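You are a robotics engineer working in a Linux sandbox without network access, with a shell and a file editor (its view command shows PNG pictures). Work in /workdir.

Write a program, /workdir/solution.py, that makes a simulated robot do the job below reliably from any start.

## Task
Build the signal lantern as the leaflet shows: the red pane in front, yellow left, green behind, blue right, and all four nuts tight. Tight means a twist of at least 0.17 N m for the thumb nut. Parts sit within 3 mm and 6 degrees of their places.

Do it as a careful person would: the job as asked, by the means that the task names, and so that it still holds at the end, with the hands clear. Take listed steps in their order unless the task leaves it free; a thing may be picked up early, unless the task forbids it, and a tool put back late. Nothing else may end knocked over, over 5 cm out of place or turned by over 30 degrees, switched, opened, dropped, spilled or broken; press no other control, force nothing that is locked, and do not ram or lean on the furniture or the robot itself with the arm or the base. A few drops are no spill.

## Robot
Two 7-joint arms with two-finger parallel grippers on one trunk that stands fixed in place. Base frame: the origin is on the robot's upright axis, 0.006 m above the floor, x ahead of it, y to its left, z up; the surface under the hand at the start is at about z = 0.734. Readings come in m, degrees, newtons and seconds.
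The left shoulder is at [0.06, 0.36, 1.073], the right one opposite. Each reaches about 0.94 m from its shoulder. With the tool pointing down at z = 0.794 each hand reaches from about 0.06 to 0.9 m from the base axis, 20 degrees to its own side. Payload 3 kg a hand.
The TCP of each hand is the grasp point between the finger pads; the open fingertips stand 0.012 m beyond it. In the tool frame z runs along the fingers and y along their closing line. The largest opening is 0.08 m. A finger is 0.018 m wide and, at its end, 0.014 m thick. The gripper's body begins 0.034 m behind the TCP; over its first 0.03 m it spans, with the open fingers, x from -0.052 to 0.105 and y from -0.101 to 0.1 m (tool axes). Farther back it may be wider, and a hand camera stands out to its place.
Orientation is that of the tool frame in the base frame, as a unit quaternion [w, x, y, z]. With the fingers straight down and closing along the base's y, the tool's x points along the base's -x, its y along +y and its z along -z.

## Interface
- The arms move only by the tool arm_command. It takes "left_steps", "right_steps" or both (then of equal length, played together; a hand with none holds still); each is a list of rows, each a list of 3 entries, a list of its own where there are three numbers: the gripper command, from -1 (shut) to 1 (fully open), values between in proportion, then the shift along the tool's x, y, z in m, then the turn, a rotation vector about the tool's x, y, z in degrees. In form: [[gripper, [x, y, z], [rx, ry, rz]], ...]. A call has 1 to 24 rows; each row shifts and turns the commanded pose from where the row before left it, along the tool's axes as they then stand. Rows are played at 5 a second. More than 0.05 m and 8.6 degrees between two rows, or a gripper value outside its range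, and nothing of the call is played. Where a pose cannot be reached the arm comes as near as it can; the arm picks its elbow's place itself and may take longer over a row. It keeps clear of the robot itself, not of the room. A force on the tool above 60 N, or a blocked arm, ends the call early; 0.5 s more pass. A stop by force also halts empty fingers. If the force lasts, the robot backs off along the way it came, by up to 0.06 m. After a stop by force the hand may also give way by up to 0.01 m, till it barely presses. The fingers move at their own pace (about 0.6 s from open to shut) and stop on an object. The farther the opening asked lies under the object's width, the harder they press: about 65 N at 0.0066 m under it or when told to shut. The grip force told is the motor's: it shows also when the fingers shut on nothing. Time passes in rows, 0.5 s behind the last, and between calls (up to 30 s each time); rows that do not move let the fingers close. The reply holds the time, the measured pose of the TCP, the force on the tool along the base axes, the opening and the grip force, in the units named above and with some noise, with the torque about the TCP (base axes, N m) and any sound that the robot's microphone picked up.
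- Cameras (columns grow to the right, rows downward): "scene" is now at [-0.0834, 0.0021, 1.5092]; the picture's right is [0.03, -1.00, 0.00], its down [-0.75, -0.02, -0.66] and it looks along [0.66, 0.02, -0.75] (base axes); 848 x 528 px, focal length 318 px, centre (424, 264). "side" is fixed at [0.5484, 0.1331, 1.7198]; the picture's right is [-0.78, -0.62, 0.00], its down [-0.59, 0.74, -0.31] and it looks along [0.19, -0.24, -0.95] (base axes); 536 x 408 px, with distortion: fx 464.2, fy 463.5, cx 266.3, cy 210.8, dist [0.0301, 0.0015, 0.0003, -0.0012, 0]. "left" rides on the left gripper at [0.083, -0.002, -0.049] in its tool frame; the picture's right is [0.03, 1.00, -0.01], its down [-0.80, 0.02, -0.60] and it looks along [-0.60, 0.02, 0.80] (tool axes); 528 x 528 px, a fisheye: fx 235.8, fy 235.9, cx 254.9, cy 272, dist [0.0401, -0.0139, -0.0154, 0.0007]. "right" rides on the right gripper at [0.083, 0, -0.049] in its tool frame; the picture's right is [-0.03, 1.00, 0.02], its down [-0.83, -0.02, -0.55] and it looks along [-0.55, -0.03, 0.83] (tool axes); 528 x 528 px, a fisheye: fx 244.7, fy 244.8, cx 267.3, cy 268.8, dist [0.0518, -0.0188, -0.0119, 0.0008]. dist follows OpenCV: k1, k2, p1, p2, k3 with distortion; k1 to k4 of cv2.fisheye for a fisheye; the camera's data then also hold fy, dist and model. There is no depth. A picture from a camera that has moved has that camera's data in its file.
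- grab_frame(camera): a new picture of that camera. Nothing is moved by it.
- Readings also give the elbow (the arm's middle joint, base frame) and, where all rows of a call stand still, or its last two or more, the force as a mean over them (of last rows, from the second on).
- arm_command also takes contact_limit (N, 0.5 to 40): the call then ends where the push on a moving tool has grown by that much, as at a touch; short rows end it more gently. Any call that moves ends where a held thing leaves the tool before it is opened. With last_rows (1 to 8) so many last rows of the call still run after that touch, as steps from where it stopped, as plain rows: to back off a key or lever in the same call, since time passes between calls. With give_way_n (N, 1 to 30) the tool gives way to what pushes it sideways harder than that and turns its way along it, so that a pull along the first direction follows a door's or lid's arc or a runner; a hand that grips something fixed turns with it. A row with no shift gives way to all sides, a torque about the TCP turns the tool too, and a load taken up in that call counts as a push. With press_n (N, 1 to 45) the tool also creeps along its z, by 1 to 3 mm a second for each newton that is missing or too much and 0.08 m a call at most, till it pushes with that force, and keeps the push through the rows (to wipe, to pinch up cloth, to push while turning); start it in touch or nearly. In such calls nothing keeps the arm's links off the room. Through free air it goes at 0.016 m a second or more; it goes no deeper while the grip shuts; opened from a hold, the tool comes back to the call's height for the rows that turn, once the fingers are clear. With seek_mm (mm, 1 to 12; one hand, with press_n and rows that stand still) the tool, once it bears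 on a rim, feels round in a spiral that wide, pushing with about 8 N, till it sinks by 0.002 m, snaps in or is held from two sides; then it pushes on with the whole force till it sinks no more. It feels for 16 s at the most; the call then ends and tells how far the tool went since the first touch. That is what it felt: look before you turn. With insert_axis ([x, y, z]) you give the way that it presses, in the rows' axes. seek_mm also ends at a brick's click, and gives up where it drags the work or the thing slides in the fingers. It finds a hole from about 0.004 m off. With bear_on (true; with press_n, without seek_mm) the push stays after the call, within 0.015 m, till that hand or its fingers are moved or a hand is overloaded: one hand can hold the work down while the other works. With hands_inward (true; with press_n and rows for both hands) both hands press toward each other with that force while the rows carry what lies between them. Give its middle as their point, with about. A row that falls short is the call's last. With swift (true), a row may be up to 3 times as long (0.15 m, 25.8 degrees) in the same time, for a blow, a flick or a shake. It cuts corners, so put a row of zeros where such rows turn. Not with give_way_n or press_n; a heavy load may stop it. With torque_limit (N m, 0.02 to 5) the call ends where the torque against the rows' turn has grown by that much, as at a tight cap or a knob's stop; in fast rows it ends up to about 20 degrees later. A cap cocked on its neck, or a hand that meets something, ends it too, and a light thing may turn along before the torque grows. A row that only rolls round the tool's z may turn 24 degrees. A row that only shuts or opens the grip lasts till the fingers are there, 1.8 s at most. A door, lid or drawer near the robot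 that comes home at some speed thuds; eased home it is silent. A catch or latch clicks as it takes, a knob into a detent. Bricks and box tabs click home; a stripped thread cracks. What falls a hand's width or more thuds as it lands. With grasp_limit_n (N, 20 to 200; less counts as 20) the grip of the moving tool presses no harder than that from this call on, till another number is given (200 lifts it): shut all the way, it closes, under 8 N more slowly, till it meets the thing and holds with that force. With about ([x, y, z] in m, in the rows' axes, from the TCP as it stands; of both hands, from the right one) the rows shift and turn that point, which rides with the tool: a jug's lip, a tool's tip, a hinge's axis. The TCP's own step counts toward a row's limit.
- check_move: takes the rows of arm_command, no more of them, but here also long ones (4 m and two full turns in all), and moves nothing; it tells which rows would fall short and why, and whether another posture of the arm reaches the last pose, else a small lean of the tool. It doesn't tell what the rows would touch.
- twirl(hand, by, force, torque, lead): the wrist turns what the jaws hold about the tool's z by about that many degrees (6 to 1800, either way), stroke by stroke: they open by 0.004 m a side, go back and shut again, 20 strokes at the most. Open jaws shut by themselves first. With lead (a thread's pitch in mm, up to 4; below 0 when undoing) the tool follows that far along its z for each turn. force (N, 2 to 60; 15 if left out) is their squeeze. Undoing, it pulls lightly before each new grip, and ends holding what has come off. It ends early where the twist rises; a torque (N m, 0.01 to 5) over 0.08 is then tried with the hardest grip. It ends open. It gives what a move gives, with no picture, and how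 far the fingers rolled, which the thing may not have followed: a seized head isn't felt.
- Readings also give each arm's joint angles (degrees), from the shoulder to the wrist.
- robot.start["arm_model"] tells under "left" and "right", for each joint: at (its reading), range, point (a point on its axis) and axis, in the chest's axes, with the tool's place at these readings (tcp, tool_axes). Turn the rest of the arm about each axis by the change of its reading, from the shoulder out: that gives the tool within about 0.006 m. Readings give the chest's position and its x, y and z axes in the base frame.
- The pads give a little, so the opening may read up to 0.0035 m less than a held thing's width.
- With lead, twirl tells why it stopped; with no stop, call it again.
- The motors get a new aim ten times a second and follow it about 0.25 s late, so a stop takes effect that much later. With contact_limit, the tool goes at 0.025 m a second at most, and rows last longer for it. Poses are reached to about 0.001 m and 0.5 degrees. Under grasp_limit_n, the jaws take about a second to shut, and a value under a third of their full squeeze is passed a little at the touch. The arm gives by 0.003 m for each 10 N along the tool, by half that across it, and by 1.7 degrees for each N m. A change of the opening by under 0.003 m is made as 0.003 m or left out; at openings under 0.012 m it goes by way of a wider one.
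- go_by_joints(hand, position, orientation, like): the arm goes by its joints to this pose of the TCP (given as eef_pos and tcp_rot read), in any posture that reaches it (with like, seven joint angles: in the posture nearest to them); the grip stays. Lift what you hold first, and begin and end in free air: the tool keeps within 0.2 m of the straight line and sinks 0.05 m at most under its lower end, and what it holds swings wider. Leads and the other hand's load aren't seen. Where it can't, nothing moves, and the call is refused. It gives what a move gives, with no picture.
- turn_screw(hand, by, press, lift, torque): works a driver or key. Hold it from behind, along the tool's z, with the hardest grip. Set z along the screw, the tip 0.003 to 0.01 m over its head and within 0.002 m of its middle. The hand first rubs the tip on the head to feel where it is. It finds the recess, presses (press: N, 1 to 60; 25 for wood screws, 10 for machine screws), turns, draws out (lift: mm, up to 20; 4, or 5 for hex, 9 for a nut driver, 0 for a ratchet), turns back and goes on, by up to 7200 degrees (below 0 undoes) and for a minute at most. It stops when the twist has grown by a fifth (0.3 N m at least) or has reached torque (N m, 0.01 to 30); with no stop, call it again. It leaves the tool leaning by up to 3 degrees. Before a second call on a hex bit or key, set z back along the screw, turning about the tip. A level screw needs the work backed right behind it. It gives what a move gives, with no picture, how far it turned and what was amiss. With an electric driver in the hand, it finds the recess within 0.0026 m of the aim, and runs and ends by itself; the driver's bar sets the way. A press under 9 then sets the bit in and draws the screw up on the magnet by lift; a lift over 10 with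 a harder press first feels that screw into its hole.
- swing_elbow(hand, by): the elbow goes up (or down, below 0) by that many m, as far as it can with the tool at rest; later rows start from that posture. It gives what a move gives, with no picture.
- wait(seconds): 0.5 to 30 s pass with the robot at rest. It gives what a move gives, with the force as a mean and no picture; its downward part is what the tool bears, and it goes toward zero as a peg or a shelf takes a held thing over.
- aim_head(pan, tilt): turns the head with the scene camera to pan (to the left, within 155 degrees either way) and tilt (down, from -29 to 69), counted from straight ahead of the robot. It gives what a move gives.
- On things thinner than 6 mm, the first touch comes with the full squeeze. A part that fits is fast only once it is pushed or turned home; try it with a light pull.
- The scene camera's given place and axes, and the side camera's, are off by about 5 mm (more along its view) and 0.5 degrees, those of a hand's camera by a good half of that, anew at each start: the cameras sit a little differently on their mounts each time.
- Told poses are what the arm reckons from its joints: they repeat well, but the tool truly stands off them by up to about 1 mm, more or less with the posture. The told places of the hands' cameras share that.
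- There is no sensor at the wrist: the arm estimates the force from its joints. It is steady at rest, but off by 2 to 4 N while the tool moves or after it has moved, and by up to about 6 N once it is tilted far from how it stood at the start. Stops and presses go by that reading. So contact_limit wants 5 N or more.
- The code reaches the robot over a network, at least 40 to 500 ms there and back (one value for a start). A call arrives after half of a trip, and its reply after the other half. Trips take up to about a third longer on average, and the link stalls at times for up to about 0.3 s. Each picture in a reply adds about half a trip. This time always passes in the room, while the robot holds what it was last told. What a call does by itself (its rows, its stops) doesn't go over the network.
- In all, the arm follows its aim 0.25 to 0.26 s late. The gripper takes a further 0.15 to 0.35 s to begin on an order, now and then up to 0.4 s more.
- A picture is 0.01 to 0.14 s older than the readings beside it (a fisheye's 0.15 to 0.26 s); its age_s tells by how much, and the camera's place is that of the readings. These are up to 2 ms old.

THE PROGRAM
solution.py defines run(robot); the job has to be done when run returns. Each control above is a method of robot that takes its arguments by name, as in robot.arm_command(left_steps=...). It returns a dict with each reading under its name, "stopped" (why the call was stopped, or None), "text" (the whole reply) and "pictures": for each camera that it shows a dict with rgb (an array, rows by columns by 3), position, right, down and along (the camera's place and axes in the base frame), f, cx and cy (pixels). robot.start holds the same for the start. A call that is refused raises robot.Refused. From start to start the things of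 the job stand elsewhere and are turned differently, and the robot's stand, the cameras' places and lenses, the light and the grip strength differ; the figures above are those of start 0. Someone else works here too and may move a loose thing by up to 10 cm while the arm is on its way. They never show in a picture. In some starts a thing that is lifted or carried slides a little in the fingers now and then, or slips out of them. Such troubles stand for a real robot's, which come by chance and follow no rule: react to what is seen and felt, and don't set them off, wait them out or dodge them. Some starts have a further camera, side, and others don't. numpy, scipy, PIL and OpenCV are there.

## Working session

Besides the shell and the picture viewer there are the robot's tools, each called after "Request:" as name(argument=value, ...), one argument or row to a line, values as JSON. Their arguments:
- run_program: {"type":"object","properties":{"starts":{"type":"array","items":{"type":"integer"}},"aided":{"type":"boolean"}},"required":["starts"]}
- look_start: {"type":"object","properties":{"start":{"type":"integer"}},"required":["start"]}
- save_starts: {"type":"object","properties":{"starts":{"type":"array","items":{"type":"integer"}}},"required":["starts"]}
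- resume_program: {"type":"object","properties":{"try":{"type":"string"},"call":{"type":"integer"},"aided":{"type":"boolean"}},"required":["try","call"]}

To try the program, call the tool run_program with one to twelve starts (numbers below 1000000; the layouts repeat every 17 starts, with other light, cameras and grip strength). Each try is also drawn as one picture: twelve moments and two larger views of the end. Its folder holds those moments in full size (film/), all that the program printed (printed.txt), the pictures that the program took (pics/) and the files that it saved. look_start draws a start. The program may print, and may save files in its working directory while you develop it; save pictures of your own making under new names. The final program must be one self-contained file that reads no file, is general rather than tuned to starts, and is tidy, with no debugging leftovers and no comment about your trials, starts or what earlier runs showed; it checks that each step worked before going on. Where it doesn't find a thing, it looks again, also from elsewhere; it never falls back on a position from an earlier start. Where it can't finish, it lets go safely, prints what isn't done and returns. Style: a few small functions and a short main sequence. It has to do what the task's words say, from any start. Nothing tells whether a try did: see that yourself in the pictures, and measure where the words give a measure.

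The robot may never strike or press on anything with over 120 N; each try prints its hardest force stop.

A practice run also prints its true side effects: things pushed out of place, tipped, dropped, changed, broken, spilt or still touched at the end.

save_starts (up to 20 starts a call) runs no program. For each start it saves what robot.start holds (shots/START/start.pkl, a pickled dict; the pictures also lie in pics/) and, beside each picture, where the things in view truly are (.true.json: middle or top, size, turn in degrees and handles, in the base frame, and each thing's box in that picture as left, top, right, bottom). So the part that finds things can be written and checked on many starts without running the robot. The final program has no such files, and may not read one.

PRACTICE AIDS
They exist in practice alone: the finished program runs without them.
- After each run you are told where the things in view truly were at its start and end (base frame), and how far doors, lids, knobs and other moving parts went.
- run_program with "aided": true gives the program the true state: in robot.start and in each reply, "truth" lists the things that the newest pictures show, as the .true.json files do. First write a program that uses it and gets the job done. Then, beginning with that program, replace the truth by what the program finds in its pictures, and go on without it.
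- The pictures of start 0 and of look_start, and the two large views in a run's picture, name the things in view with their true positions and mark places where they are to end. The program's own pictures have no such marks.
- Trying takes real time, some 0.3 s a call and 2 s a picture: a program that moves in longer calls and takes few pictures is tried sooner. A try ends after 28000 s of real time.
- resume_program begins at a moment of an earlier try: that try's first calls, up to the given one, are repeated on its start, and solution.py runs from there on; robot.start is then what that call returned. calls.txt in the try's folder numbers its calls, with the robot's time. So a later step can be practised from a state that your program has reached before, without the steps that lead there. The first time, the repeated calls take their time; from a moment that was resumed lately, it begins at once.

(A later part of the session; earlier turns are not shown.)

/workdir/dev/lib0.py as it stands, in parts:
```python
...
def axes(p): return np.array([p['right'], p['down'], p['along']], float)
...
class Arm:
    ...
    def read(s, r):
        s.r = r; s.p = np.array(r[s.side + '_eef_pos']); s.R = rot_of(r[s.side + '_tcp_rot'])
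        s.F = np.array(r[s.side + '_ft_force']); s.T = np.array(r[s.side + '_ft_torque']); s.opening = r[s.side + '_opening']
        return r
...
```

View /workdir/pics/a.png

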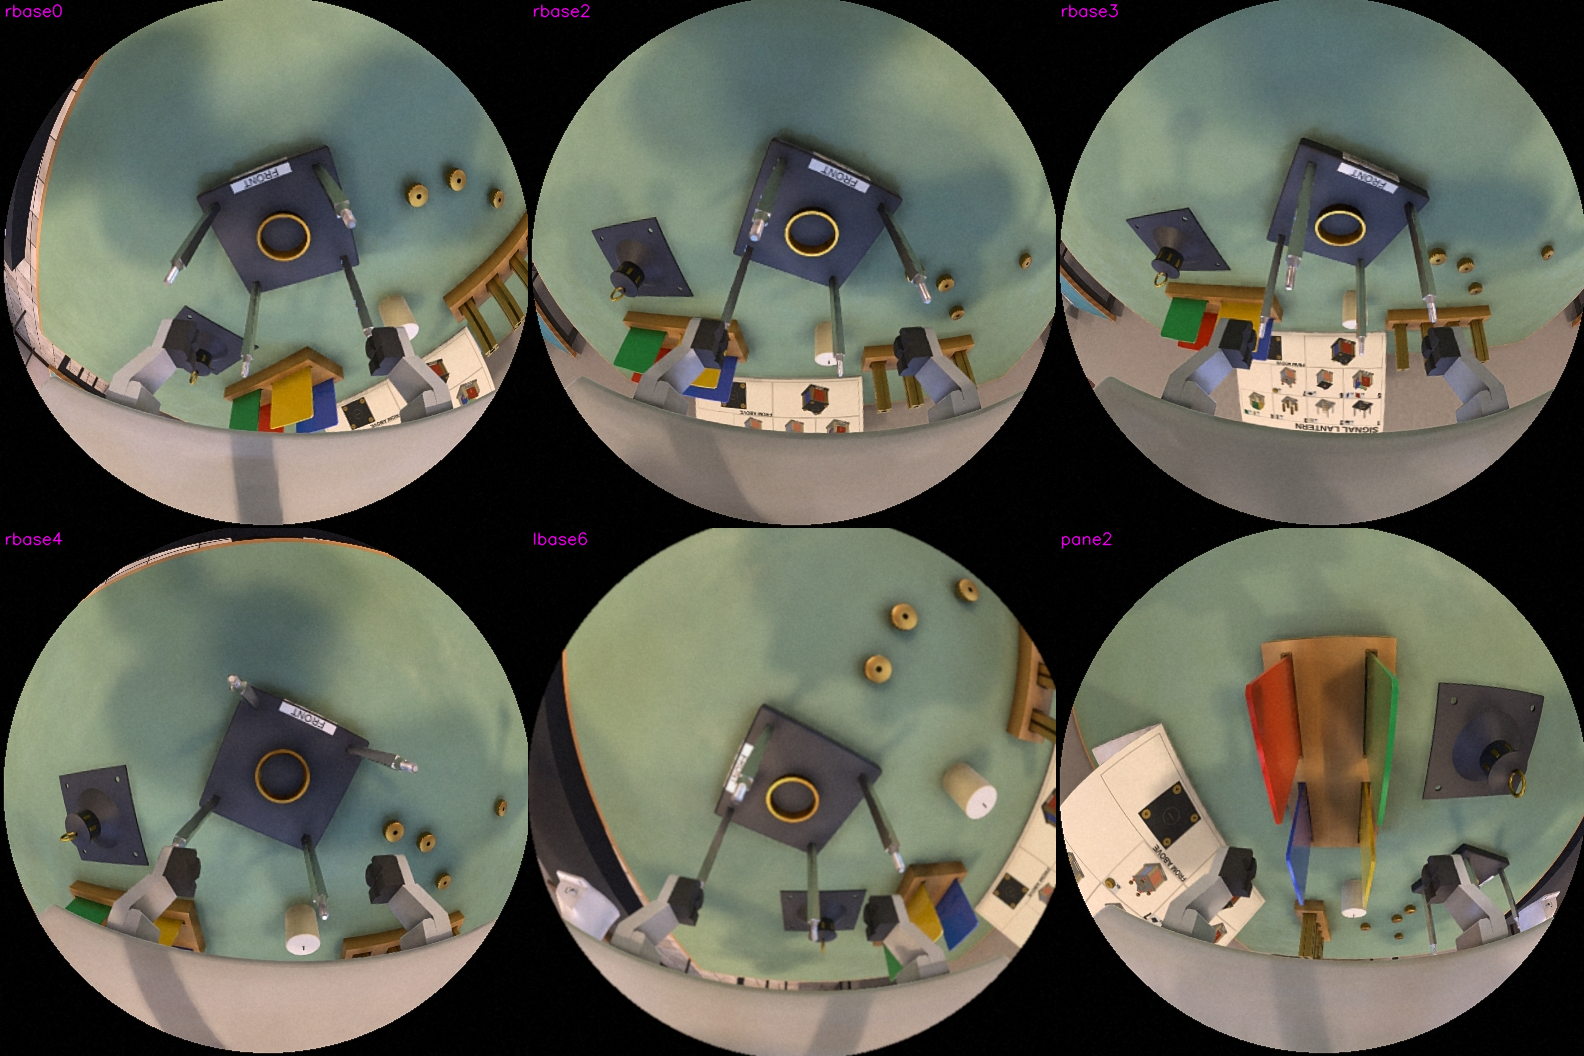

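```bash
cd /workdir; mkdir -p src; cat > src/10_geometry.py <<'E'
import copy
import itertools

import cv2
import numpy as np
from scipy import ndimage
from scipy.spatial.transform import Rotation

MM = 0.001
UP = np.array([0.0, 0.0, 1.0])


class Trouble(Exception):
    """A step has not worked."""


# ---------------------------------------------------------------- geometry

def turn(vector):
    """Rotation matrix of a rotation vector in degrees."""
    return cv2.Rodrigues(np.radians(np.asarray(vector, float)))[0]


def turn_of(matrix):
    return Rotation.from_matrix(matrix).as_rotvec(degrees=True)


def about_z(degrees):
    return turn([0, 0, degrees])


def yaw_of(matrix):
    return np.degrees(np.arctan2(matrix[1, 0], matrix[0, 0]))


def tilt_of(matrix):
    return np.degrees(np.arccos(np.clip(matrix[2, 2], -1, 1)))


def wrap(degrees, period=360):
    return (degrees + period / 2) % period - period / 2


def norm(v):
    return np.linalg.norm(v, axis=-1)


def unit(v):
    return v / (norm(v)[..., None] + 1e-12)


def pointing_down(yaw, pitch=0.0, lean=0.0):
    """Tool axes with the fingers down and the hand's camera looking toward yaw."""
    return about_z(yaw) @ turn([lean, 0, 0]) @ turn([0, 180 - pitch, 0])


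class Pose:
    """Axes R (as columns) and origin p."""

    def __init__(self, R=None, p=(0, 0, 0)):
        self.R = np.eye(3) if R is None else np.array(R, float)
        self.p = np.array(p, float)

    def __matmul__(self, other):
        return Pose(self.R @ other.R, self.R @ other.p + self.p)

    def inverse(self):
        return Pose(self.R.T, -self.R.T @ self.p)

    def outer(self, points):
        return np.asarray(points, float) @ self.R.T + self.p

    def inner(self, points):
        return (np.asarray(points, float) - self.p) @ self.R

    def moved(self, shift=(0, 0, 0), degrees=(0, 0, 0)):
        """Shifted along, and turned in place about, the outer axes."""
        return Pose(turn(degrees) @ self.R, self.p + shift)

    def raised(self, height):
        return Pose(self.R, self.p + height * UP)


E
cat > src/20_camera.py <<'E'
# ---------------------------------------------------------------- pictures

class View:
    """A picture, its lens and the pose of its camera."""

    def __init__(self, picture):
        self.rgb = picture["rgb"].astype(np.float32)
        self.focal = np.array([picture["f"], picture.get("fy", picture["f"])])
        self.centre = np.array([picture["cx"], picture["cy"]]) - 0.5
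        self.fisheye = picture["dist"] if picture.get("model") == "fisheye" else None
        u, _, vt = np.linalg.svd(np.column_stack([picture[k] for k in ("right", "down", "along")]))
        self.told = self.pose = Pose(u @ vt, picture["position"])
        self.hand = None

    def corrected(self, error):
        other = copy.copy(self)
        other.pose = self.told @ error
        return other

    def pixels(self, points):
        c = self.pose.inner(points)
        if self.fisheye is None:
            gain = 1 / np.maximum(c[..., 2], 1e-6)
        else:
            radius = np.hypot(c[..., 0], c[..., 1]) + 1e-12
            angle = np.minimum(np.arctan2(radius, c[..., 2]), 1.3)
            gain = angle * np.polyval([*self.fisheye[::-1], 1], angle ** 2) / radius
        return self.centre + self.focal * c[..., :2] * gain[..., None]

    def rays(self, pixels):
        xy = (np.asarray(pixels, float) - self.centre) / self.focal
        radius = norm(xy)
        angle = np.arctan(radius)
        if self.fisheye is not None:
            for _ in range(8):
                angle = radius / np.polyval([*self.fisheye[::-1], 1], np.minimum(angle, 1.3) ** 2)
        rays = np.concatenate([unit(xy) * np.sin(angle)[..., None], np.cos(angle)[..., None]], -1)
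        return rays @ self.pose.R.T

    def on_level(self, pixels, z):
        rays = self.rays(pixels)
        return self.pose.p + rays * (z - self.pose.p[2]) / np.minimum(rays[..., 2:], -0.05)

    def colours(self, pixels, image=None, how=cv2.INTER_LINEAR):
        """The picture's values at a 2D array of pixel places."""
        image = self.rgb if image is None else image
        return cv2.remap(image, pixels.astype(np.float32), None, how, borderMode=cv2.BORDER_REPLICATE)

    def shows(self, points, things=()):
        """Which points lie in the picture and behind neither the hand nor one of the things."""
        pixels = self.pixels(points)
        good = np.all((pixels > 5) & (pixels < np.array(self.rgb.shape[1::-1]) - 6), axis=-1)
        if self.fisheye is not None:
            good &= norm(pixels - self.centre) < 0.47 * self.rgb.shape[0]
        for thing in [*things, self.hand]:
            if thing is not None and good.any():
                good[good] = ~thing.hides(points[good], self.pose.p)
        return good


class Shape:
    """A model in mm: solids that hide what is behind them, and edges that show in a picture."""

    def __init__(self, spacing=2.0):
        self.spacing = spacing
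        self.boxes, self.drums, self.lines, self.rings, self.flanks = [], [], [], [], []

    def box(self, x, y, half_x, half_y, low, high, edges="tsb"):
        """A box, with its top, side and bottom edges as named."""
        self.boxes.append(((x - half_x, y - half_y, low), (x + half_x, y + half_y, high)))
        corners = [(x + i * half_x, y + j * half_y) for i, j in CORNERS]
        for letter, z in (("t", high), ("b", low)):
            if letter in edges:
                self.loop([(*c, z) for c in corners])
        if "s" in edges:
            self.lines += [((*c, low), (*c, high)) for c in corners]
        return self

    def drum(self, x, y, radius, low, high, edges="tsb"):
        """An upright cylinder, with its top, side and bottom edges as named."""
        self.drums.append((x, y, radius, low, high))
        self.rings += [(x, y, radius, z) for letter, z in (("t", high), ("b", low)) if letter in edges]
        if "s" in edges:
            self.flanks.append((x, y, radius, low, high))
        return self

    def loop(self, corners):
        self.lines += list(zip(corners, corners[1:] + corners[:1]))
        return self

    def ring(self, x, y, radius, z):
        self.rings.append((x, y, radius, z))
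        return self

    def outline(self, eye):
        """Points along the edges as seen from eye, and the edges' directions there."""
        lines = list(self.lines)
        for x, y, radius, low, high in self.flanks:
            toward = np.arctan2(eye[1] - y, eye[0] - x)
            spread = np.arccos(min(1.0, radius / (np.hypot(eye[0] - x, eye[1] - y) + 1e-9)))
            for angle in (toward - spread, toward + spread):
                foot = (x + radius * np.cos(angle), y + radius * np.sin(angle))
                lines.append(((*foot, low), (*foot, high)))
        points, ways = [], []
        for a, b in np.array(lines, float):
            count = max(1, int(norm(b - a) / self.spacing + 0.37))
            points.append(a + np.outer((np.arange(count) + 1) / (count + 1), b - a))
            ways.append(np.tile(unit(b - a), (count, 1)))
        for x, y, radius, z in self.rings:
            angle = np.linspace(0, 2 * np.pi, max(16, int(6.3 * radius / self.spacing)), endpoint=False)
            cos, sin = np.cos(angle), np.sin(angle)
            points.append(np.column_stack([x + radius * cos, y + radius * sin, z + 0 * cos]))
            ways.append(np.column_stack([-sin, cos, 0 * cos]))
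        return np.vstack(points), np.vstack(ways)

    def hides(self, points, eye, margin):
        """Which lines of sight from eye to the points pass through a solid grown by margin."""
        way = points - eye
        way[np.abs(way) < 1e-9] = 1e-9
        hidden = np.zeros(len(points), bool)
        for low, high in np.array(self.boxes, float):
            a, b = (low - margin - eye) / way, (high + margin - eye) / way
            hidden |= np.maximum(np.minimum(a, b).max(1), 0) < np.minimum(np.maximum(a, b).min(1), 1)
        flat = (way[:, :2] ** 2).sum(1)
        for x, y, radius, low, high in self.drums:
            offset = eye[:2] - (x, y)
            middle = -(way[:, :2] @ offset) / flat
            half = np.sqrt(np.maximum(middle ** 2 - (offset @ offset - (radius + margin) ** 2) / flat, 0))
            a, b = (low - margin - eye[2]) / way[:, 2], (high + margin - eye[2]) / way[:, 2]
            enter = np.maximum(np.maximum(middle - half, np.minimum(a, b)), 0)
            hidden |= enter < np.minimum(np.minimum(middle + half, np.maximum(a, b)), 1)
        return hidden

    def distance(self, points):
        """From each point to the nearest solid."""
        gaps = [norm(np.maximum(np.maximum(low - points, points - high), 0))
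                for low, high in np.array(self.boxes, float)]
        for x, y, radius, low, high in self.drums:
            across = np.maximum(norm(points[:, :2] - (x, y)) - radius, 0)
            gaps.append(np.hypot(across, np.maximum(np.maximum(low - points[:, 2], points[:, 2] - high), 0)))
        return np.min(gaps, axis=0)


class Thing:
    """A shape at a pose; size is the length in m of one model mm."""

    def __init__(self, name, shape, pose, size=MM):
        self.name, self.shape, self.pose, self.size = name, shape, pose, size

    def at(self, pose):
        return Thing(self.name, self.shape, pose, self.size)

    def point(self, local):
        return self.pose.outer(np.asarray(local, float) * self.size)

    def local(self, points):
        return self.pose.inner(points) / self.size

    def hides(self, points, eye, margin=0.8):
        return self.shape.hides(self.local(points), self.local(eye), margin)

    def distance(self, points):
        return self.shape.distance(self.local(points)) * self.size


class Edges:
    """Where a picture shows the edges of a thing, searched within reach pixels of the model's."""

    def __init__(self, view, thing, others, reach):
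        local, ways = thing.shape.outline(thing.local(view.pose.p))
        points = thing.point(local)
        pixels = view.pixels(points)
        along = view.pixels(thing.point(local + 0.1 * ways)) - pixels
        length = norm(along) * 10 * thing.shape.spacing
        keep = view.shows(points, others) & ~thing.hides(points, view.pose.p, -0.05) & (length > 0.3)
        self.local, pixels, along = local[keep], pixels[keep], unit(along[keep])
        self.normal = along[:, ::-1] * (1, -1)
        self.share = np.minimum(length[keep] / 3, 1)
        self.offset = self.strength = np.zeros(0)
        if keep.any():
            self.offset, self.strength = self._search(view, pixels, along, reach)
        self.found = pixels + self.offset[:, None] * self.normal
        self.weight = self.share * np.clip((self.strength - 3) / 15, 0, 1)

    def _search(self, view, pixels, along, reach):
        steps = np.arange(-reach - 3, reach + 3.1, 0.5)
        places = pixels[:, None] + steps[None, :, None] * self.normal[:, None]
        profile = sum(view.colours(places + k * along[:, None], how=cv2.INTER_CUBIC) for k in (-1, 0, 1)) / 3
        slope = 2 * norm(ndimage.gaussian_filter1d(profile, 1.2, axis=1, order=1))
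        peak = (slope >= np.roll(slope, 1, 1)) & (slope > np.roll(slope, -1, 1)) & (np.abs(steps) <= reach)
        best = np.argmax(peak * slope * np.exp(-(steps / reach) ** 2), axis=1).clip(1, len(steps) - 2)
        rows = np.arange(len(best))
        before, top, after = (slope[rows, best + k] for k in (-1, 0, 1))
        between = 0.5 * (after - before) / np.maximum(2 * top - before - after, 1e-6)
        return steps[best] + 0.5 * between.clip(-1, 1), top * peak[rows, best]

    def misses(self, view, thing):
        return ((view.pixels(thing.point(self.local)) - self.found) * self.normal).sum(1)


def agreement(edges, within=1.0):
    """The part of the model's visible edges that the pictures bear out."""
    hit = sum((e.share * (e.strength > 6) * (np.abs(e.offset) < within)).sum() for e in edges)
    return hit / max(sum(e.share.sum() for e in edges), 5)


def fit(sightings, spread, reaches=(5, 3, 2, 1.5), start=None):
    """The numbers x for which the (view, thing, others) of sightings(x) match their pictures best.

    spread is how far each number is expected to lie from zero. Also gives the edges found.
    """
    spread = np.asarray(spread, float)
    x = np.zeros(len(spread)) if start is None else np.array(start, float)
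    for reach in reaches:
        edges = [Edges(*sighting, reach) for sighting in sightings(x)]

        def misses(values):
            return np.concatenate([e.misses(*s[:2]) for e, s in zip(edges, sightings(values))])

        now = misses(x)
        slopes = np.column_stack([(misses(x + 1e-3 * step) - now) / 1e-3 for step in np.diag(spread)])
        trust = np.concatenate([e.weight for e in edges])
        change = np.zeros(len(x))
        for width in np.geomspace(reach, 0.3 * reach, 8):
            weight = trust / (1 + ((now + slopes @ change) / width) ** 2) ** 2
            weighted = slopes.T * weight
            change = -np.linalg.solve(weighted @ slopes + np.eye(len(x)), weighted @ now + x / spread)
        x = x + change * spread
    return x, [Edges(*sighting, 2.5) for sighting in sightings(x)]


E
cat > dev/d1.py <<'E'
import sys, pickle
exec(open('/workdir/src/10_geometry.py').read()); exec(open('/workdir/src/20_camera.py').read())
CORNERS = ((1, 1), (-1, 1), (-1, -1), (1, -1))
np.set_printoptions(precision=2,suppress=True,linewidth=200)
def rot_of(q): return Rotation.from_quat([q[1], q[2], q[3], q[0]]).as_matrix()
def hand_shape(w):
    s=Shape().box(0,0,33,104,-100,-33,'')
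    for k in (-1,1):
        s.box(0,k*(w/2+7),10.5,8.5,-12,13,'').box(0,k*(w/2+16),12,13,-35,-5,'')
    return s
def mkview(p,w=80):
    v=View(p); v.tool=Pose(rot_of(p['q']),p['p']); v.hand=Thing('hand',hand_shape(w),v.tool); return v
exec(open('/workdir/dev/show.py').read())
E
cat > dev/show.py <<'E'
def mont(ims,cols,path='/workdir/pics/a.png',labels=None):
    ims=[np.ascontiguousarray(np.clip(i if i.ndim==3 else np.dstack([i]*3),0,255)).astype(np.uint8) for i in ims]
    if labels:
        for i,l in zip(ims,labels): cv2.putText(i,str(l),(4,16),0,.55,(255,0,255),1,cv2.LINE_AA)
    while len(ims)%cols: ims.append(ims[0]*0)
    m=np.vstack([np.hstack(ims[i:i+cols]) for i in range(0,len(ims),cols)])
    cv2.imwrite(path,m[...,::-1])
def overlay(view,things,n=600,others=(),centre=None,half=None,gamma=.75,dots=True):
    pts=[];good=[]
    for t in things:
        e=Edges(view,t,[o for o in [*things,*others] if o is not t],2.5); pts.append(view.pixels(t.point(e.local))); good.append((e.strength>6)&(np.abs(e.offset)<1))
    pts=np.vstack(pts) if pts else np.zeros((0,2)); good=np.concatenate(good) if good else []
    if centre is None: c=(pts.min(0)+pts.max(0))/2 if len(pts) else np.array([264,264.])
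    else: c=view.pixels(np.array(centre,float)) if len(centre)==3 else np.array(centre,float)
    if half is None: half=(pts.max(0)-pts.min(0)).max()/2+10 if len(pts) else 264
    k=n/2/half; M=np.array([[k,0,n/2-k*c[0]],[0,k,n/2-k*c[1]]])
    im=np.ascontiguousarray((255*(np.clip(cv2.warpAffine(view.rgb,M,(n,n),flags=cv2.INTER_CUBIC),0,255)/255)**gamma).astype(np.uint8))
    if dots:
      for q,g in zip(pts,good):
        q=((q-c)*k+n/2)*16; cv2.circle(im,(int(q[0]),int(q[1])),16,(0,255,255) if g else (255,0,255),-1,cv2.LINE_AA,4)
    return im
def ortho(view,c,half,res,yaw=0):
    g=np.arange(-half,half+1e-9,res); R=about_z(yaw)
    X=np.array(c)+g[None,:,None]*R[:,0]-g[:,None,None]*R[:,1]
    return view.colours(view.pixels(X),how=cv2.INTER_CUBIC)
def fit_shape(sightings, spread, reaches=(5,3,2,1.5,1.5), start=None):
    """like fit, but the shape may depend on x"""
    spread=np.asarray(spread,float); x=np.zeros(len(spread)) if start is None else np.array(start,float)
    for reach in reaches:
        S=sightings(x); edges=[Edges(*s,reach) for s in S]; idx=[]; eyes=[]; cnt=[]
        for e,(v,t,_) in zip(edges,S):
            eye=t.local(v.pose.p); loc=t.shape.outline(eye)[0]; eyes.append(eye); cnt.append(len(loc))
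            idx.append(np.array([np.argmin(((loc-q)**2).sum(1)) for q in e.local],int))
        def misses(val):
            out=[]
            for e,(v,t,_),i,eye,c in zip(edges,sightings(val),idx,eyes,cnt):
                loc=t.shape.outline(eye)[0]; assert len(loc)==c
                out.append(((v.pixels(t.point(loc[i]))-e.found)*e.normal).sum(1))
            return np.concatenate(out)
        now=misses(x); J=np.column_stack([(misses(x+1e-6*s)-now)/1e-6 for s in np.diag(spread)])
        trust=np.concatenate([e.weight for e in edges]); ch=np.zeros(len(x))
        for width in np.geomspace(reach,.3*reach,8):
            w=trust/(1+((now+J@ch)/width)**2)**2; W=J.T*w
            ch=-np.linalg.solve(W@J+np.eye(len(x)),W@now+x/spread)
        x=x+ch*spread
    return x,[Edges(*s,2.5) for s in sightings(x)]
E
cat > dev/t1.py <<'E'
exec(open('/workdir/dev/d1.py').read())
P=pickle.load(open('runs/005_start9/pics.pkl','rb'))
V={k:mkview(p) for k,p in P.items()}
s=135.3/128
c=np.array([.541,.040,.742])
ims=[ortho(V['rbase4'],c+UP*z*s*MM,.075*s,.00025*s,-112) for z in (12,22)]
ims+=[overlay(V['rbase3'],[],601,centre=(232,270),half=30),overlay(V['rbase3'],[],601,centre=(370,305),half=30)]
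mont(ims,2)
E
python3 dev/t1.py
```

```text
(no output)
```

View /workdir/pics/a.png

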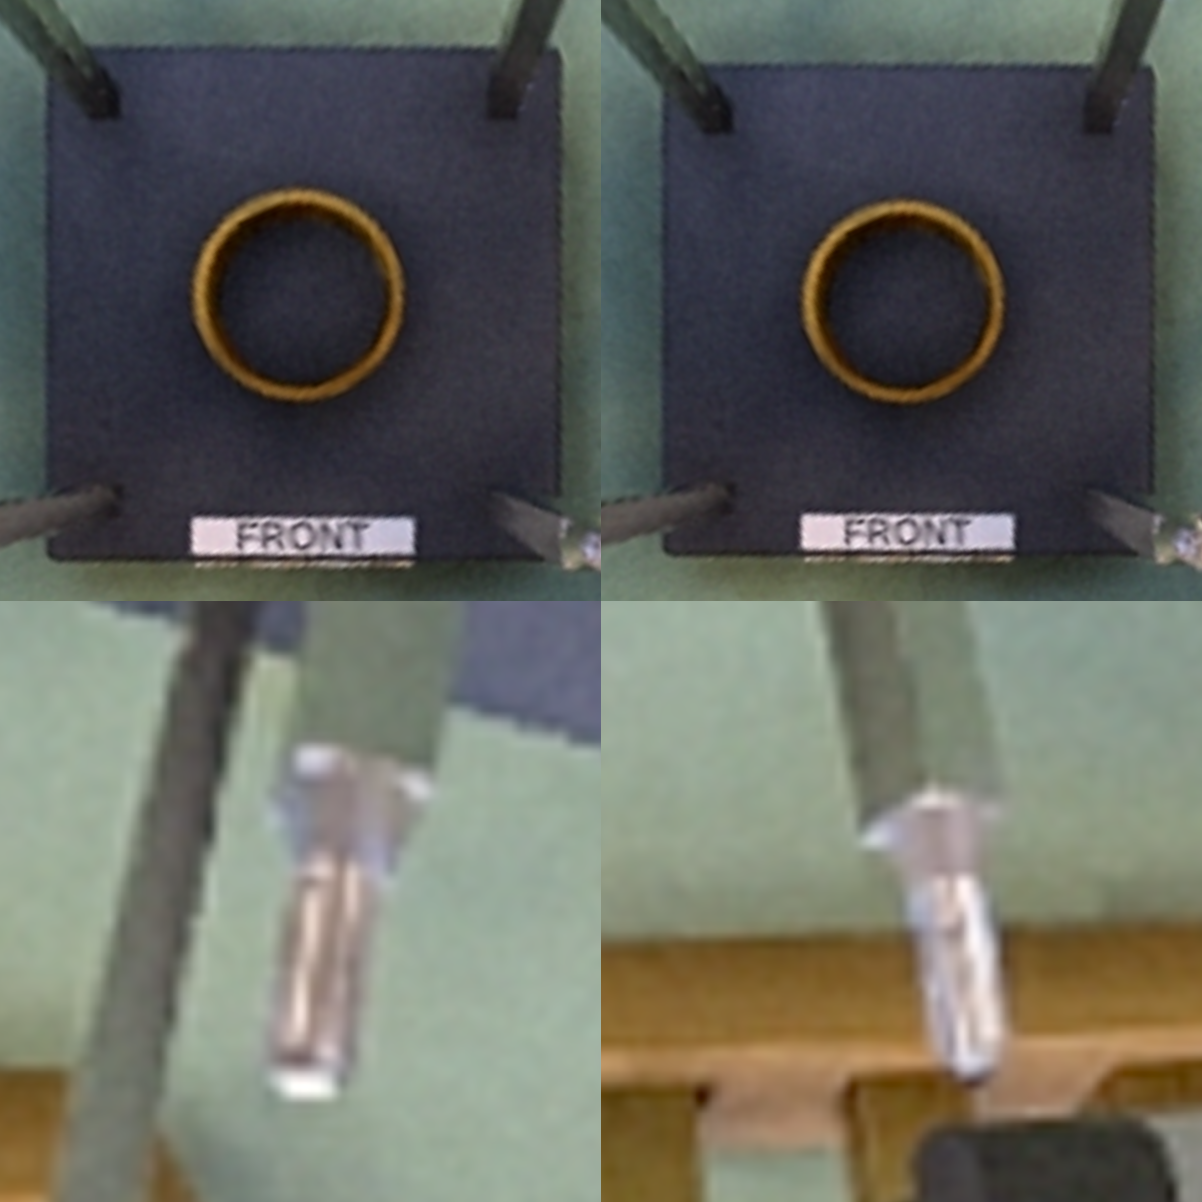

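```bash
cd /workdir; cat > dev/t2.py <<'E'
exec(open('/workdir/dev/d1.py').read())
import time
P=pickle.load(open('runs/005_start9/pics.pkl','rb'))
V={k:mkview(p) for k,p in P.items()}
names='H a w zr rs zt ro ri zring lx ly0 ly1'.split()
g0=np.array([12,49,3.7,110,2.4,128.5,24.6,21,22,28,53,63.])
def base(g):
    H,a,w,zr,rs,zt,ro,ri,zring,lx,ly0,ly1=g
    s=Shape(2.5).box(0,0,64,64,0,H)
    for i,j in CORNERS:
        s.box(i*a,j*a,w,w,H,zr,'s').drum(i*a,j*a,rs,zr+5,zt,'ts')
    s.ring(0,0,ro,zring).ring(0,0,ri,zring).loop([(-lx,-ly0,H),(lx,-ly0,H),(lx,-ly1,H),(-lx,-ly1,H)])
    return s
p0=Pose(about_z(-112),[.541,.040,.742])
cal={}
for side in 'rl':
    vs=[v for k,v in V.items() if k.startswith(side+'base')]
    def S(x):
        t=Thing('b',base(g0+x[11:23]),p0.moved(x[:3]*MM,[0,0,x[3]]),(135.3+x[4])/128*MM)
        e=Pose(turn(x[8:11]),x[5:8]*MM)
        return [(v.corrected(e),t,[]) for v in vs]
    t0=time.time()
    x,E=fit_shape(S,[5,5,5,3,3, 5,5,5,1,1,1]+[1]*12)
    print(side,x[:5],'cam',x[5:11],dict(zip(names,(g0+x[11:]).round(2).tolist())),agreement(E),time.time()-t0)
    cal[side]=x[5:11]
    for v,t,_ in S(x):
        y,E=fit(lambda y:[(v,t.at(t.pose.moved(y[:3]*MM,[0,0,y[3]])),[])],[5,5,5,3],(2,1.5,1.5))
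        y6,E6=fit(lambda y:[(v,t.at(t.pose.moved(y[:3]*MM,y[3:])),[])],[5,5,5,3,3,3],(2,1.5,1.5))
        print('  ',y,y6,round(agreement(E),2),np.median(np.abs(E[0].offset)).round(2))
    v=S(x)[0][0]; m=v.tool.inverse()@v.pose; print(m.p*1000,(v.tool.inverse()@v.told).p*1000)
    if side=='r': mont([overlay(v,[t],700) for v,t,_ in [S(x)[i] for i in (0,3,4,8)]],2)
pickle.dump(cal,open('dev/cal9.pkl','wb'))
E
python3 dev/t2.py
```

```text
r [ 0.28  0.43  2.59 -0.22 -0.6 ] cam [ 0.67  0.99  1.36 -0.15 -0.01  0.19] {'H': 11.61, 'a': 48.63, 'w': 3.72, 'zr': 110.0, 'rs': 1.39, 'zt': 127.26, 'ro': 24.44, 'ri': 21.59, 'zring': 24.81, 'lx': 27.53, 'ly0': 52.7, 'ly1': 61.75} 0.8612625864512911 3.379822254180908
   [ 0.07  0.15 -0.02  0.02] [-0.02  0.28  0.12  0.12  0.06  0.04] 0.89 0.19
   [ 0.11 -0.01  0.08  0.  ] [ 0.09 -0.01  0.05 -0.    0.03 -0.  ] 0.91 0.24
   [-0.08 -0.01 -0.23 -0.03] [-0.11  0.   -0.24  0.01  0.02 -0.03] 0.92 0.16
   [-0.17 -0.07  0.21 -0.03] [-0.18 -0.01  0.28  0.07 -0.05 -0.05] 0.86 0.21
   [-0.1  -0.26  0.13 -0.01] [-0.08 -0.27  0.12 -0.   -0.02 -0.01] 0.9 0.18
   [-0.05  0.08  0.01  0.  ] [-0.05  0.13 -0.    0.04  0.01 -0.  ] 0.85 0.21
   [0.01 0.1  0.2  0.04] [0.01 0.13 0.21 0.03 0.01 0.05] 0.82 0.19
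   [ 0.04  0.08  0.18 -0.03] [ 0.06  0.08  0.18  0.   -0.01 -0.03] 0.86 0.2
   [-0.02 -0.26  0.09 -0.01] [ 0.06 -0.19  0.05  0.06 -0.08 -0.02] 0.83 0.23
   [ 0.11  0.06 -0.08  0.05] [ 0.16  0.07 -0.1   0.02 -0.05  0.04] 0.85 0.21
[ 91.47  -4.57 -49.77] [ 93.08  -5.22 -50.25]
l [ 0.26  0.64  3.24  0.1  -1.69] cam [-0.1  -1.52 -2.79 -0.1  -0.01 -0.06] {'H': 12.2, 'a': 48.77, 'w': 3.68, 'zr': 110.0, 'rs': 1.55, 'zt': 128.08, 'ro': 23.4, 'ri': 23.32, 'zring': 21.7, 'lx': 27.63, 'ly0': 52.36, 'ly1': 61.96} 0.7983320059947101 3.044912099838257
   [-0.11 -0.02 -0.02 -0.11] [-0.15  0.12 -0.1   0.16  0.09 -0.02] 0.81 0.29
   [ 0.25  0.04  0.19 -0.06] [ 0.23 -0.12  0.15 -0.15  0.06 -0.1 ] 0.85 0.29
   [-0.27 -0.12  0.12  0.02] [-0.26 -0.12  0.12  0.01 -0.01  0.02] 0.87 0.24
   [-0.17 -0.13  0.32 -0.04] [-0.02 -0.3   0.31 -0.13 -0.13 -0.02] 0.85 0.33
   [ 0.26 -0.03  0.09 -0.05] [ 0.18  0.1   0.05  0.17  0.13 -0.04] 0.72 0.39
   [ 0.03  0.11 -0.19 -0.01] [ 0.03  0.21 -0.15  0.12 -0.01  0.02] 0.84 0.25
   [-0.03  0.07  0.1   0.01] [-0.08  0.14  0.13  0.11  0.06  0.02] 0.77 0.27
   [ 0.42  0.87  0.45 -0.11] [ 0.5   1.12  0.52  0.57 -0.22  0.12] 0.73 0.44
   [-0.05 -0.06 -0.13 -0.07] [-0.03 -0.1  -0.14 -0.04 -0.03 -0.05] 0.79 0.28
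   [-0.35 -0.02 -0.09  0.05] [-0.29  0.03 -0.07  0.06 -0.07  0.04] 0.79 0.28
[ 97.46  -3.32 -53.8 ] [ 94.79  -2.93 -52.12]
```

View /workdir/pics/a.png

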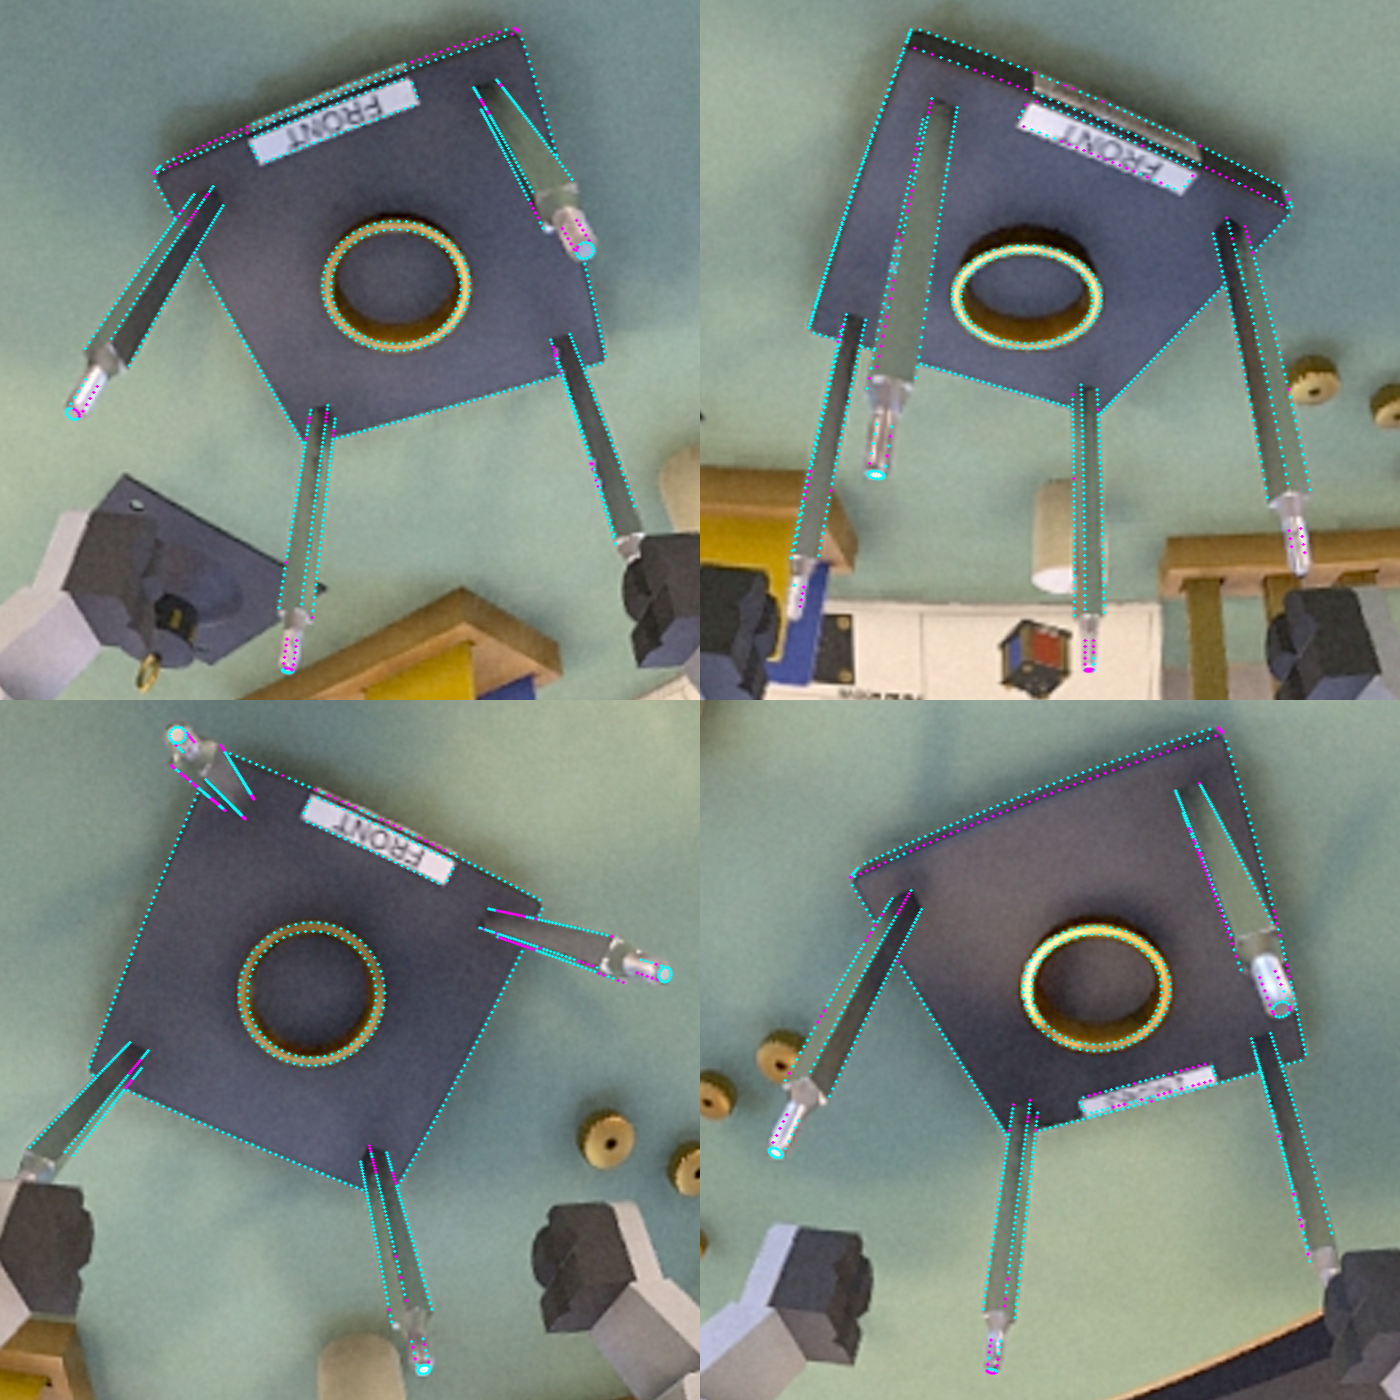

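```bash
cd /workdir; python3 - <<'E'
import re
s=open('src/20_camera.py').read()
s=s.replace("""        slope = 2 * norm(ndimage""","""        level = profile.mean(axis=(1, 2), keepdims=True) + 10
        profile = level / GAMMA * (np.maximum(profile, 0) / level) ** GAMMA  # lenses blur light, not grey values
        slope = 2 * norm(ndimage""")
open('src/20_camera.py','w').write(s)
E
cat > dev/t3.py <<'E'
exec(open('/workdir/dev/d1.py').read())
P=pickle.load(open('runs/005_start9/pics.pkl','rb'))
V={k:mkview(p) for k,p in P.items()}
names='H a w zr rs zt ro ri zring lx ly0 ly1'.split()
g0=np.array([12,48.6,3.7,110,2.4,128.5,24.6,21,24.8,28,53,63.])
def base(g):
    H,a,w,zr,rs,zt,ro,ri,zring,lx,ly0,ly1=g
    s=Shape(2.5).box(0,0,64,64,0,H)
    for i,j in CORNERS:
        s.box(i*a,j*a,w,w,H,zr,'s').drum(i*a,j*a,rs,zr+5,zt,'')
    s.ring(0,0,ro,zring).ring(0,0,ri,zring).loop([(-lx,-ly0,H),(lx,-ly0,H),(lx,-ly1,H),(-lx,-ly1,H)])
    return s
def roof(g):
    t,a,r=g
    s=Shape(2.5).box(0,0,64,64,0,t,'tb').drum(0,0,20,0,55,'').drum(0,0,10,0,73,'').drum(0,0,30,0,15,'')
    for i,j in CORNERS: s.ring(i*a,j*a,r,t)
    return s
p0=Pose(about_z(-112),[.541,.040,.744]); p1=Pose(about_z(96),[.611,-.204,.742])
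for GAMMA in (1,1.6,2.2):
  for side in 'rl':
    vs=[v for k,v in V.items() if k.startswith(side+'base')]
    def S(x):
        t=Thing('b',base(g0+x[11:23]),p0.moved(x[:3]*MM,[0,0,x[3]]),(135.3+x[4])/128*MM)
        e=Pose(turn(x[8:11]),x[5:8]*MM)
        return [(v.corrected(e),t,[]) for v in vs]
    x,E=fit_shape(S,[5,5,5,3,3, 5,5,5,1,1,1]+[1]*12,(4,2,1.5,1.5,1.2))
    print(GAMMA,side,x[:5],'cam',x[5:11],dict(zip(names,((g0+x[11:])*(135.3+x[4])/135.3).round(2).tolist())),agreement(E,.4))
    if side=='r':
        e=Pose(turn(x[8:11]),x[5:8]*MM); vs=[v.corrected(e) for k,v in V.items() if k.startswith('roof')]
        g1=np.array([1.5,48.5,3.2])
        def S(x):
            t=Thing('b',roof(g1+x[5:]),p1.moved(x[:3]*MM,[0,0,x[3]]),(135.3+x[4])/128*MM)
            return [(v,t,[]) for v in vs]
        x,E=fit_shape(S,[5,5,5,3,3]+[1]*3,(4,2,1.5,1.5,1.2))
        print('   roof',x[:5],(g1+x[5:])*(135.3+x[4])/135.3,agreement(E,.4))
        mont([overlay(v,[t],700) for v,t,_ in S(x)[:4]],2)
E
python3 dev/t3.py
```

```text
1 r [ 0.32  0.43  2.88 -0.2  -2.49] cam [ 0.54  0.82  1.05 -0.2   0.01  0.16] {'H': 10.81, 'a': 48.51, 'w': 3.72, 'zr': 107.98, 'rs': 2.36, 'zt': 126.14, 'ro': 24.37, 'ri': 21.54, 'zring': 22.52, 'lx': 27.29, 'ly0': 52.6, 'ly1': 61.73} 0.6520976128831323
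   roof [0.53 0.17 0.34 0.49 0.4 ] [ 2.16 48.2   2.94] 0.7178066067195699
1 l [ 0.21  0.63  0.9   0.07 -0.47] cam [ 0.02 -1.7  -3.27 -0.   -0.04 -0.06] {'H': 10.78, 'a': 48.39, 'w': 3.65, 'zr': 109.61, 'rs': 2.39, 'zt': 128.05, 'ro': 24.62, 'ri': 21.14, 'zring': 24.24, 'lx': 27.36, 'ly0': 52.14, 'ly1': 63.76} 0.6515250041398021
1.6 r [ 0.3   0.44  0.23 -0.15  0.27] cam [ 0.49  1.35  0.6  -0.07  0.02  0.12] {'H': 11.34, 'a': 48.57, 'w': 3.76, 'zr': 110.22, 'rs': 2.4, 'zt': 128.75, 'ro': 24.27, 'ri': 21.72, 'zring': 24.91, 'lx': 27.49, 'ly0': 52.73, 'ly1': 61.43} 0.703098447706453
   roof [0.54 0.17 0.44 0.51 0.88] [ 2.08 48.39  3.02] 0.7033925560922802
1.6 l [ 0.22  0.62  0.61  0.07 -0.15] cam [ 0.09 -1.62 -3.43  0.03 -0.05 -0.05] {'H': 10.94, 'a': 48.41, 'w': 3.71, 'zr': 109.88, 'rs': 2.4, 'zt': 128.36, 'ro': 24.45, 'ri': 21.36, 'zring': 24.51, 'lx': 27.87, 'ly0': 52.36, 'ly1': 63.87} 0.6707508077331383
2.2 r [ 0.3   0.44  0.07 -0.15  0.64] cam [ 0.46  1.48  0.29 -0.03  0.02  0.12] {'H': 11.34, 'a': 48.63, 'w': 3.8, 'zr': 110.52, 'rs': 2.41, 'zt': 129.11, 'ro': 24.2, 'ri': 21.85, 'zring': 24.96, 'lx': 27.51, 'ly0': 52.93, 'ly1': 61.43} 0.7014244984137652
   roof [0.56 0.15 0.48 0.52 1.38] [ 1.9  48.55  2.99] 0.7134269389313262
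2.2 l [0.23 0.62 0.34 0.1  0.2 ] cam [ 0.07 -1.51 -3.66  0.07 -0.05 -0.07] {'H': 11.12, 'a': 48.45, 'w': 3.77, 'zr': 110.16, 'rs': 2.4, 'zt': 128.69, 'ro': 24.34, 'ri': 21.53, 'zring': 24.74, 'lx': 27.85, 'ly0': 52.56, 'ly1': 63.99} 0.6710509780620905
```

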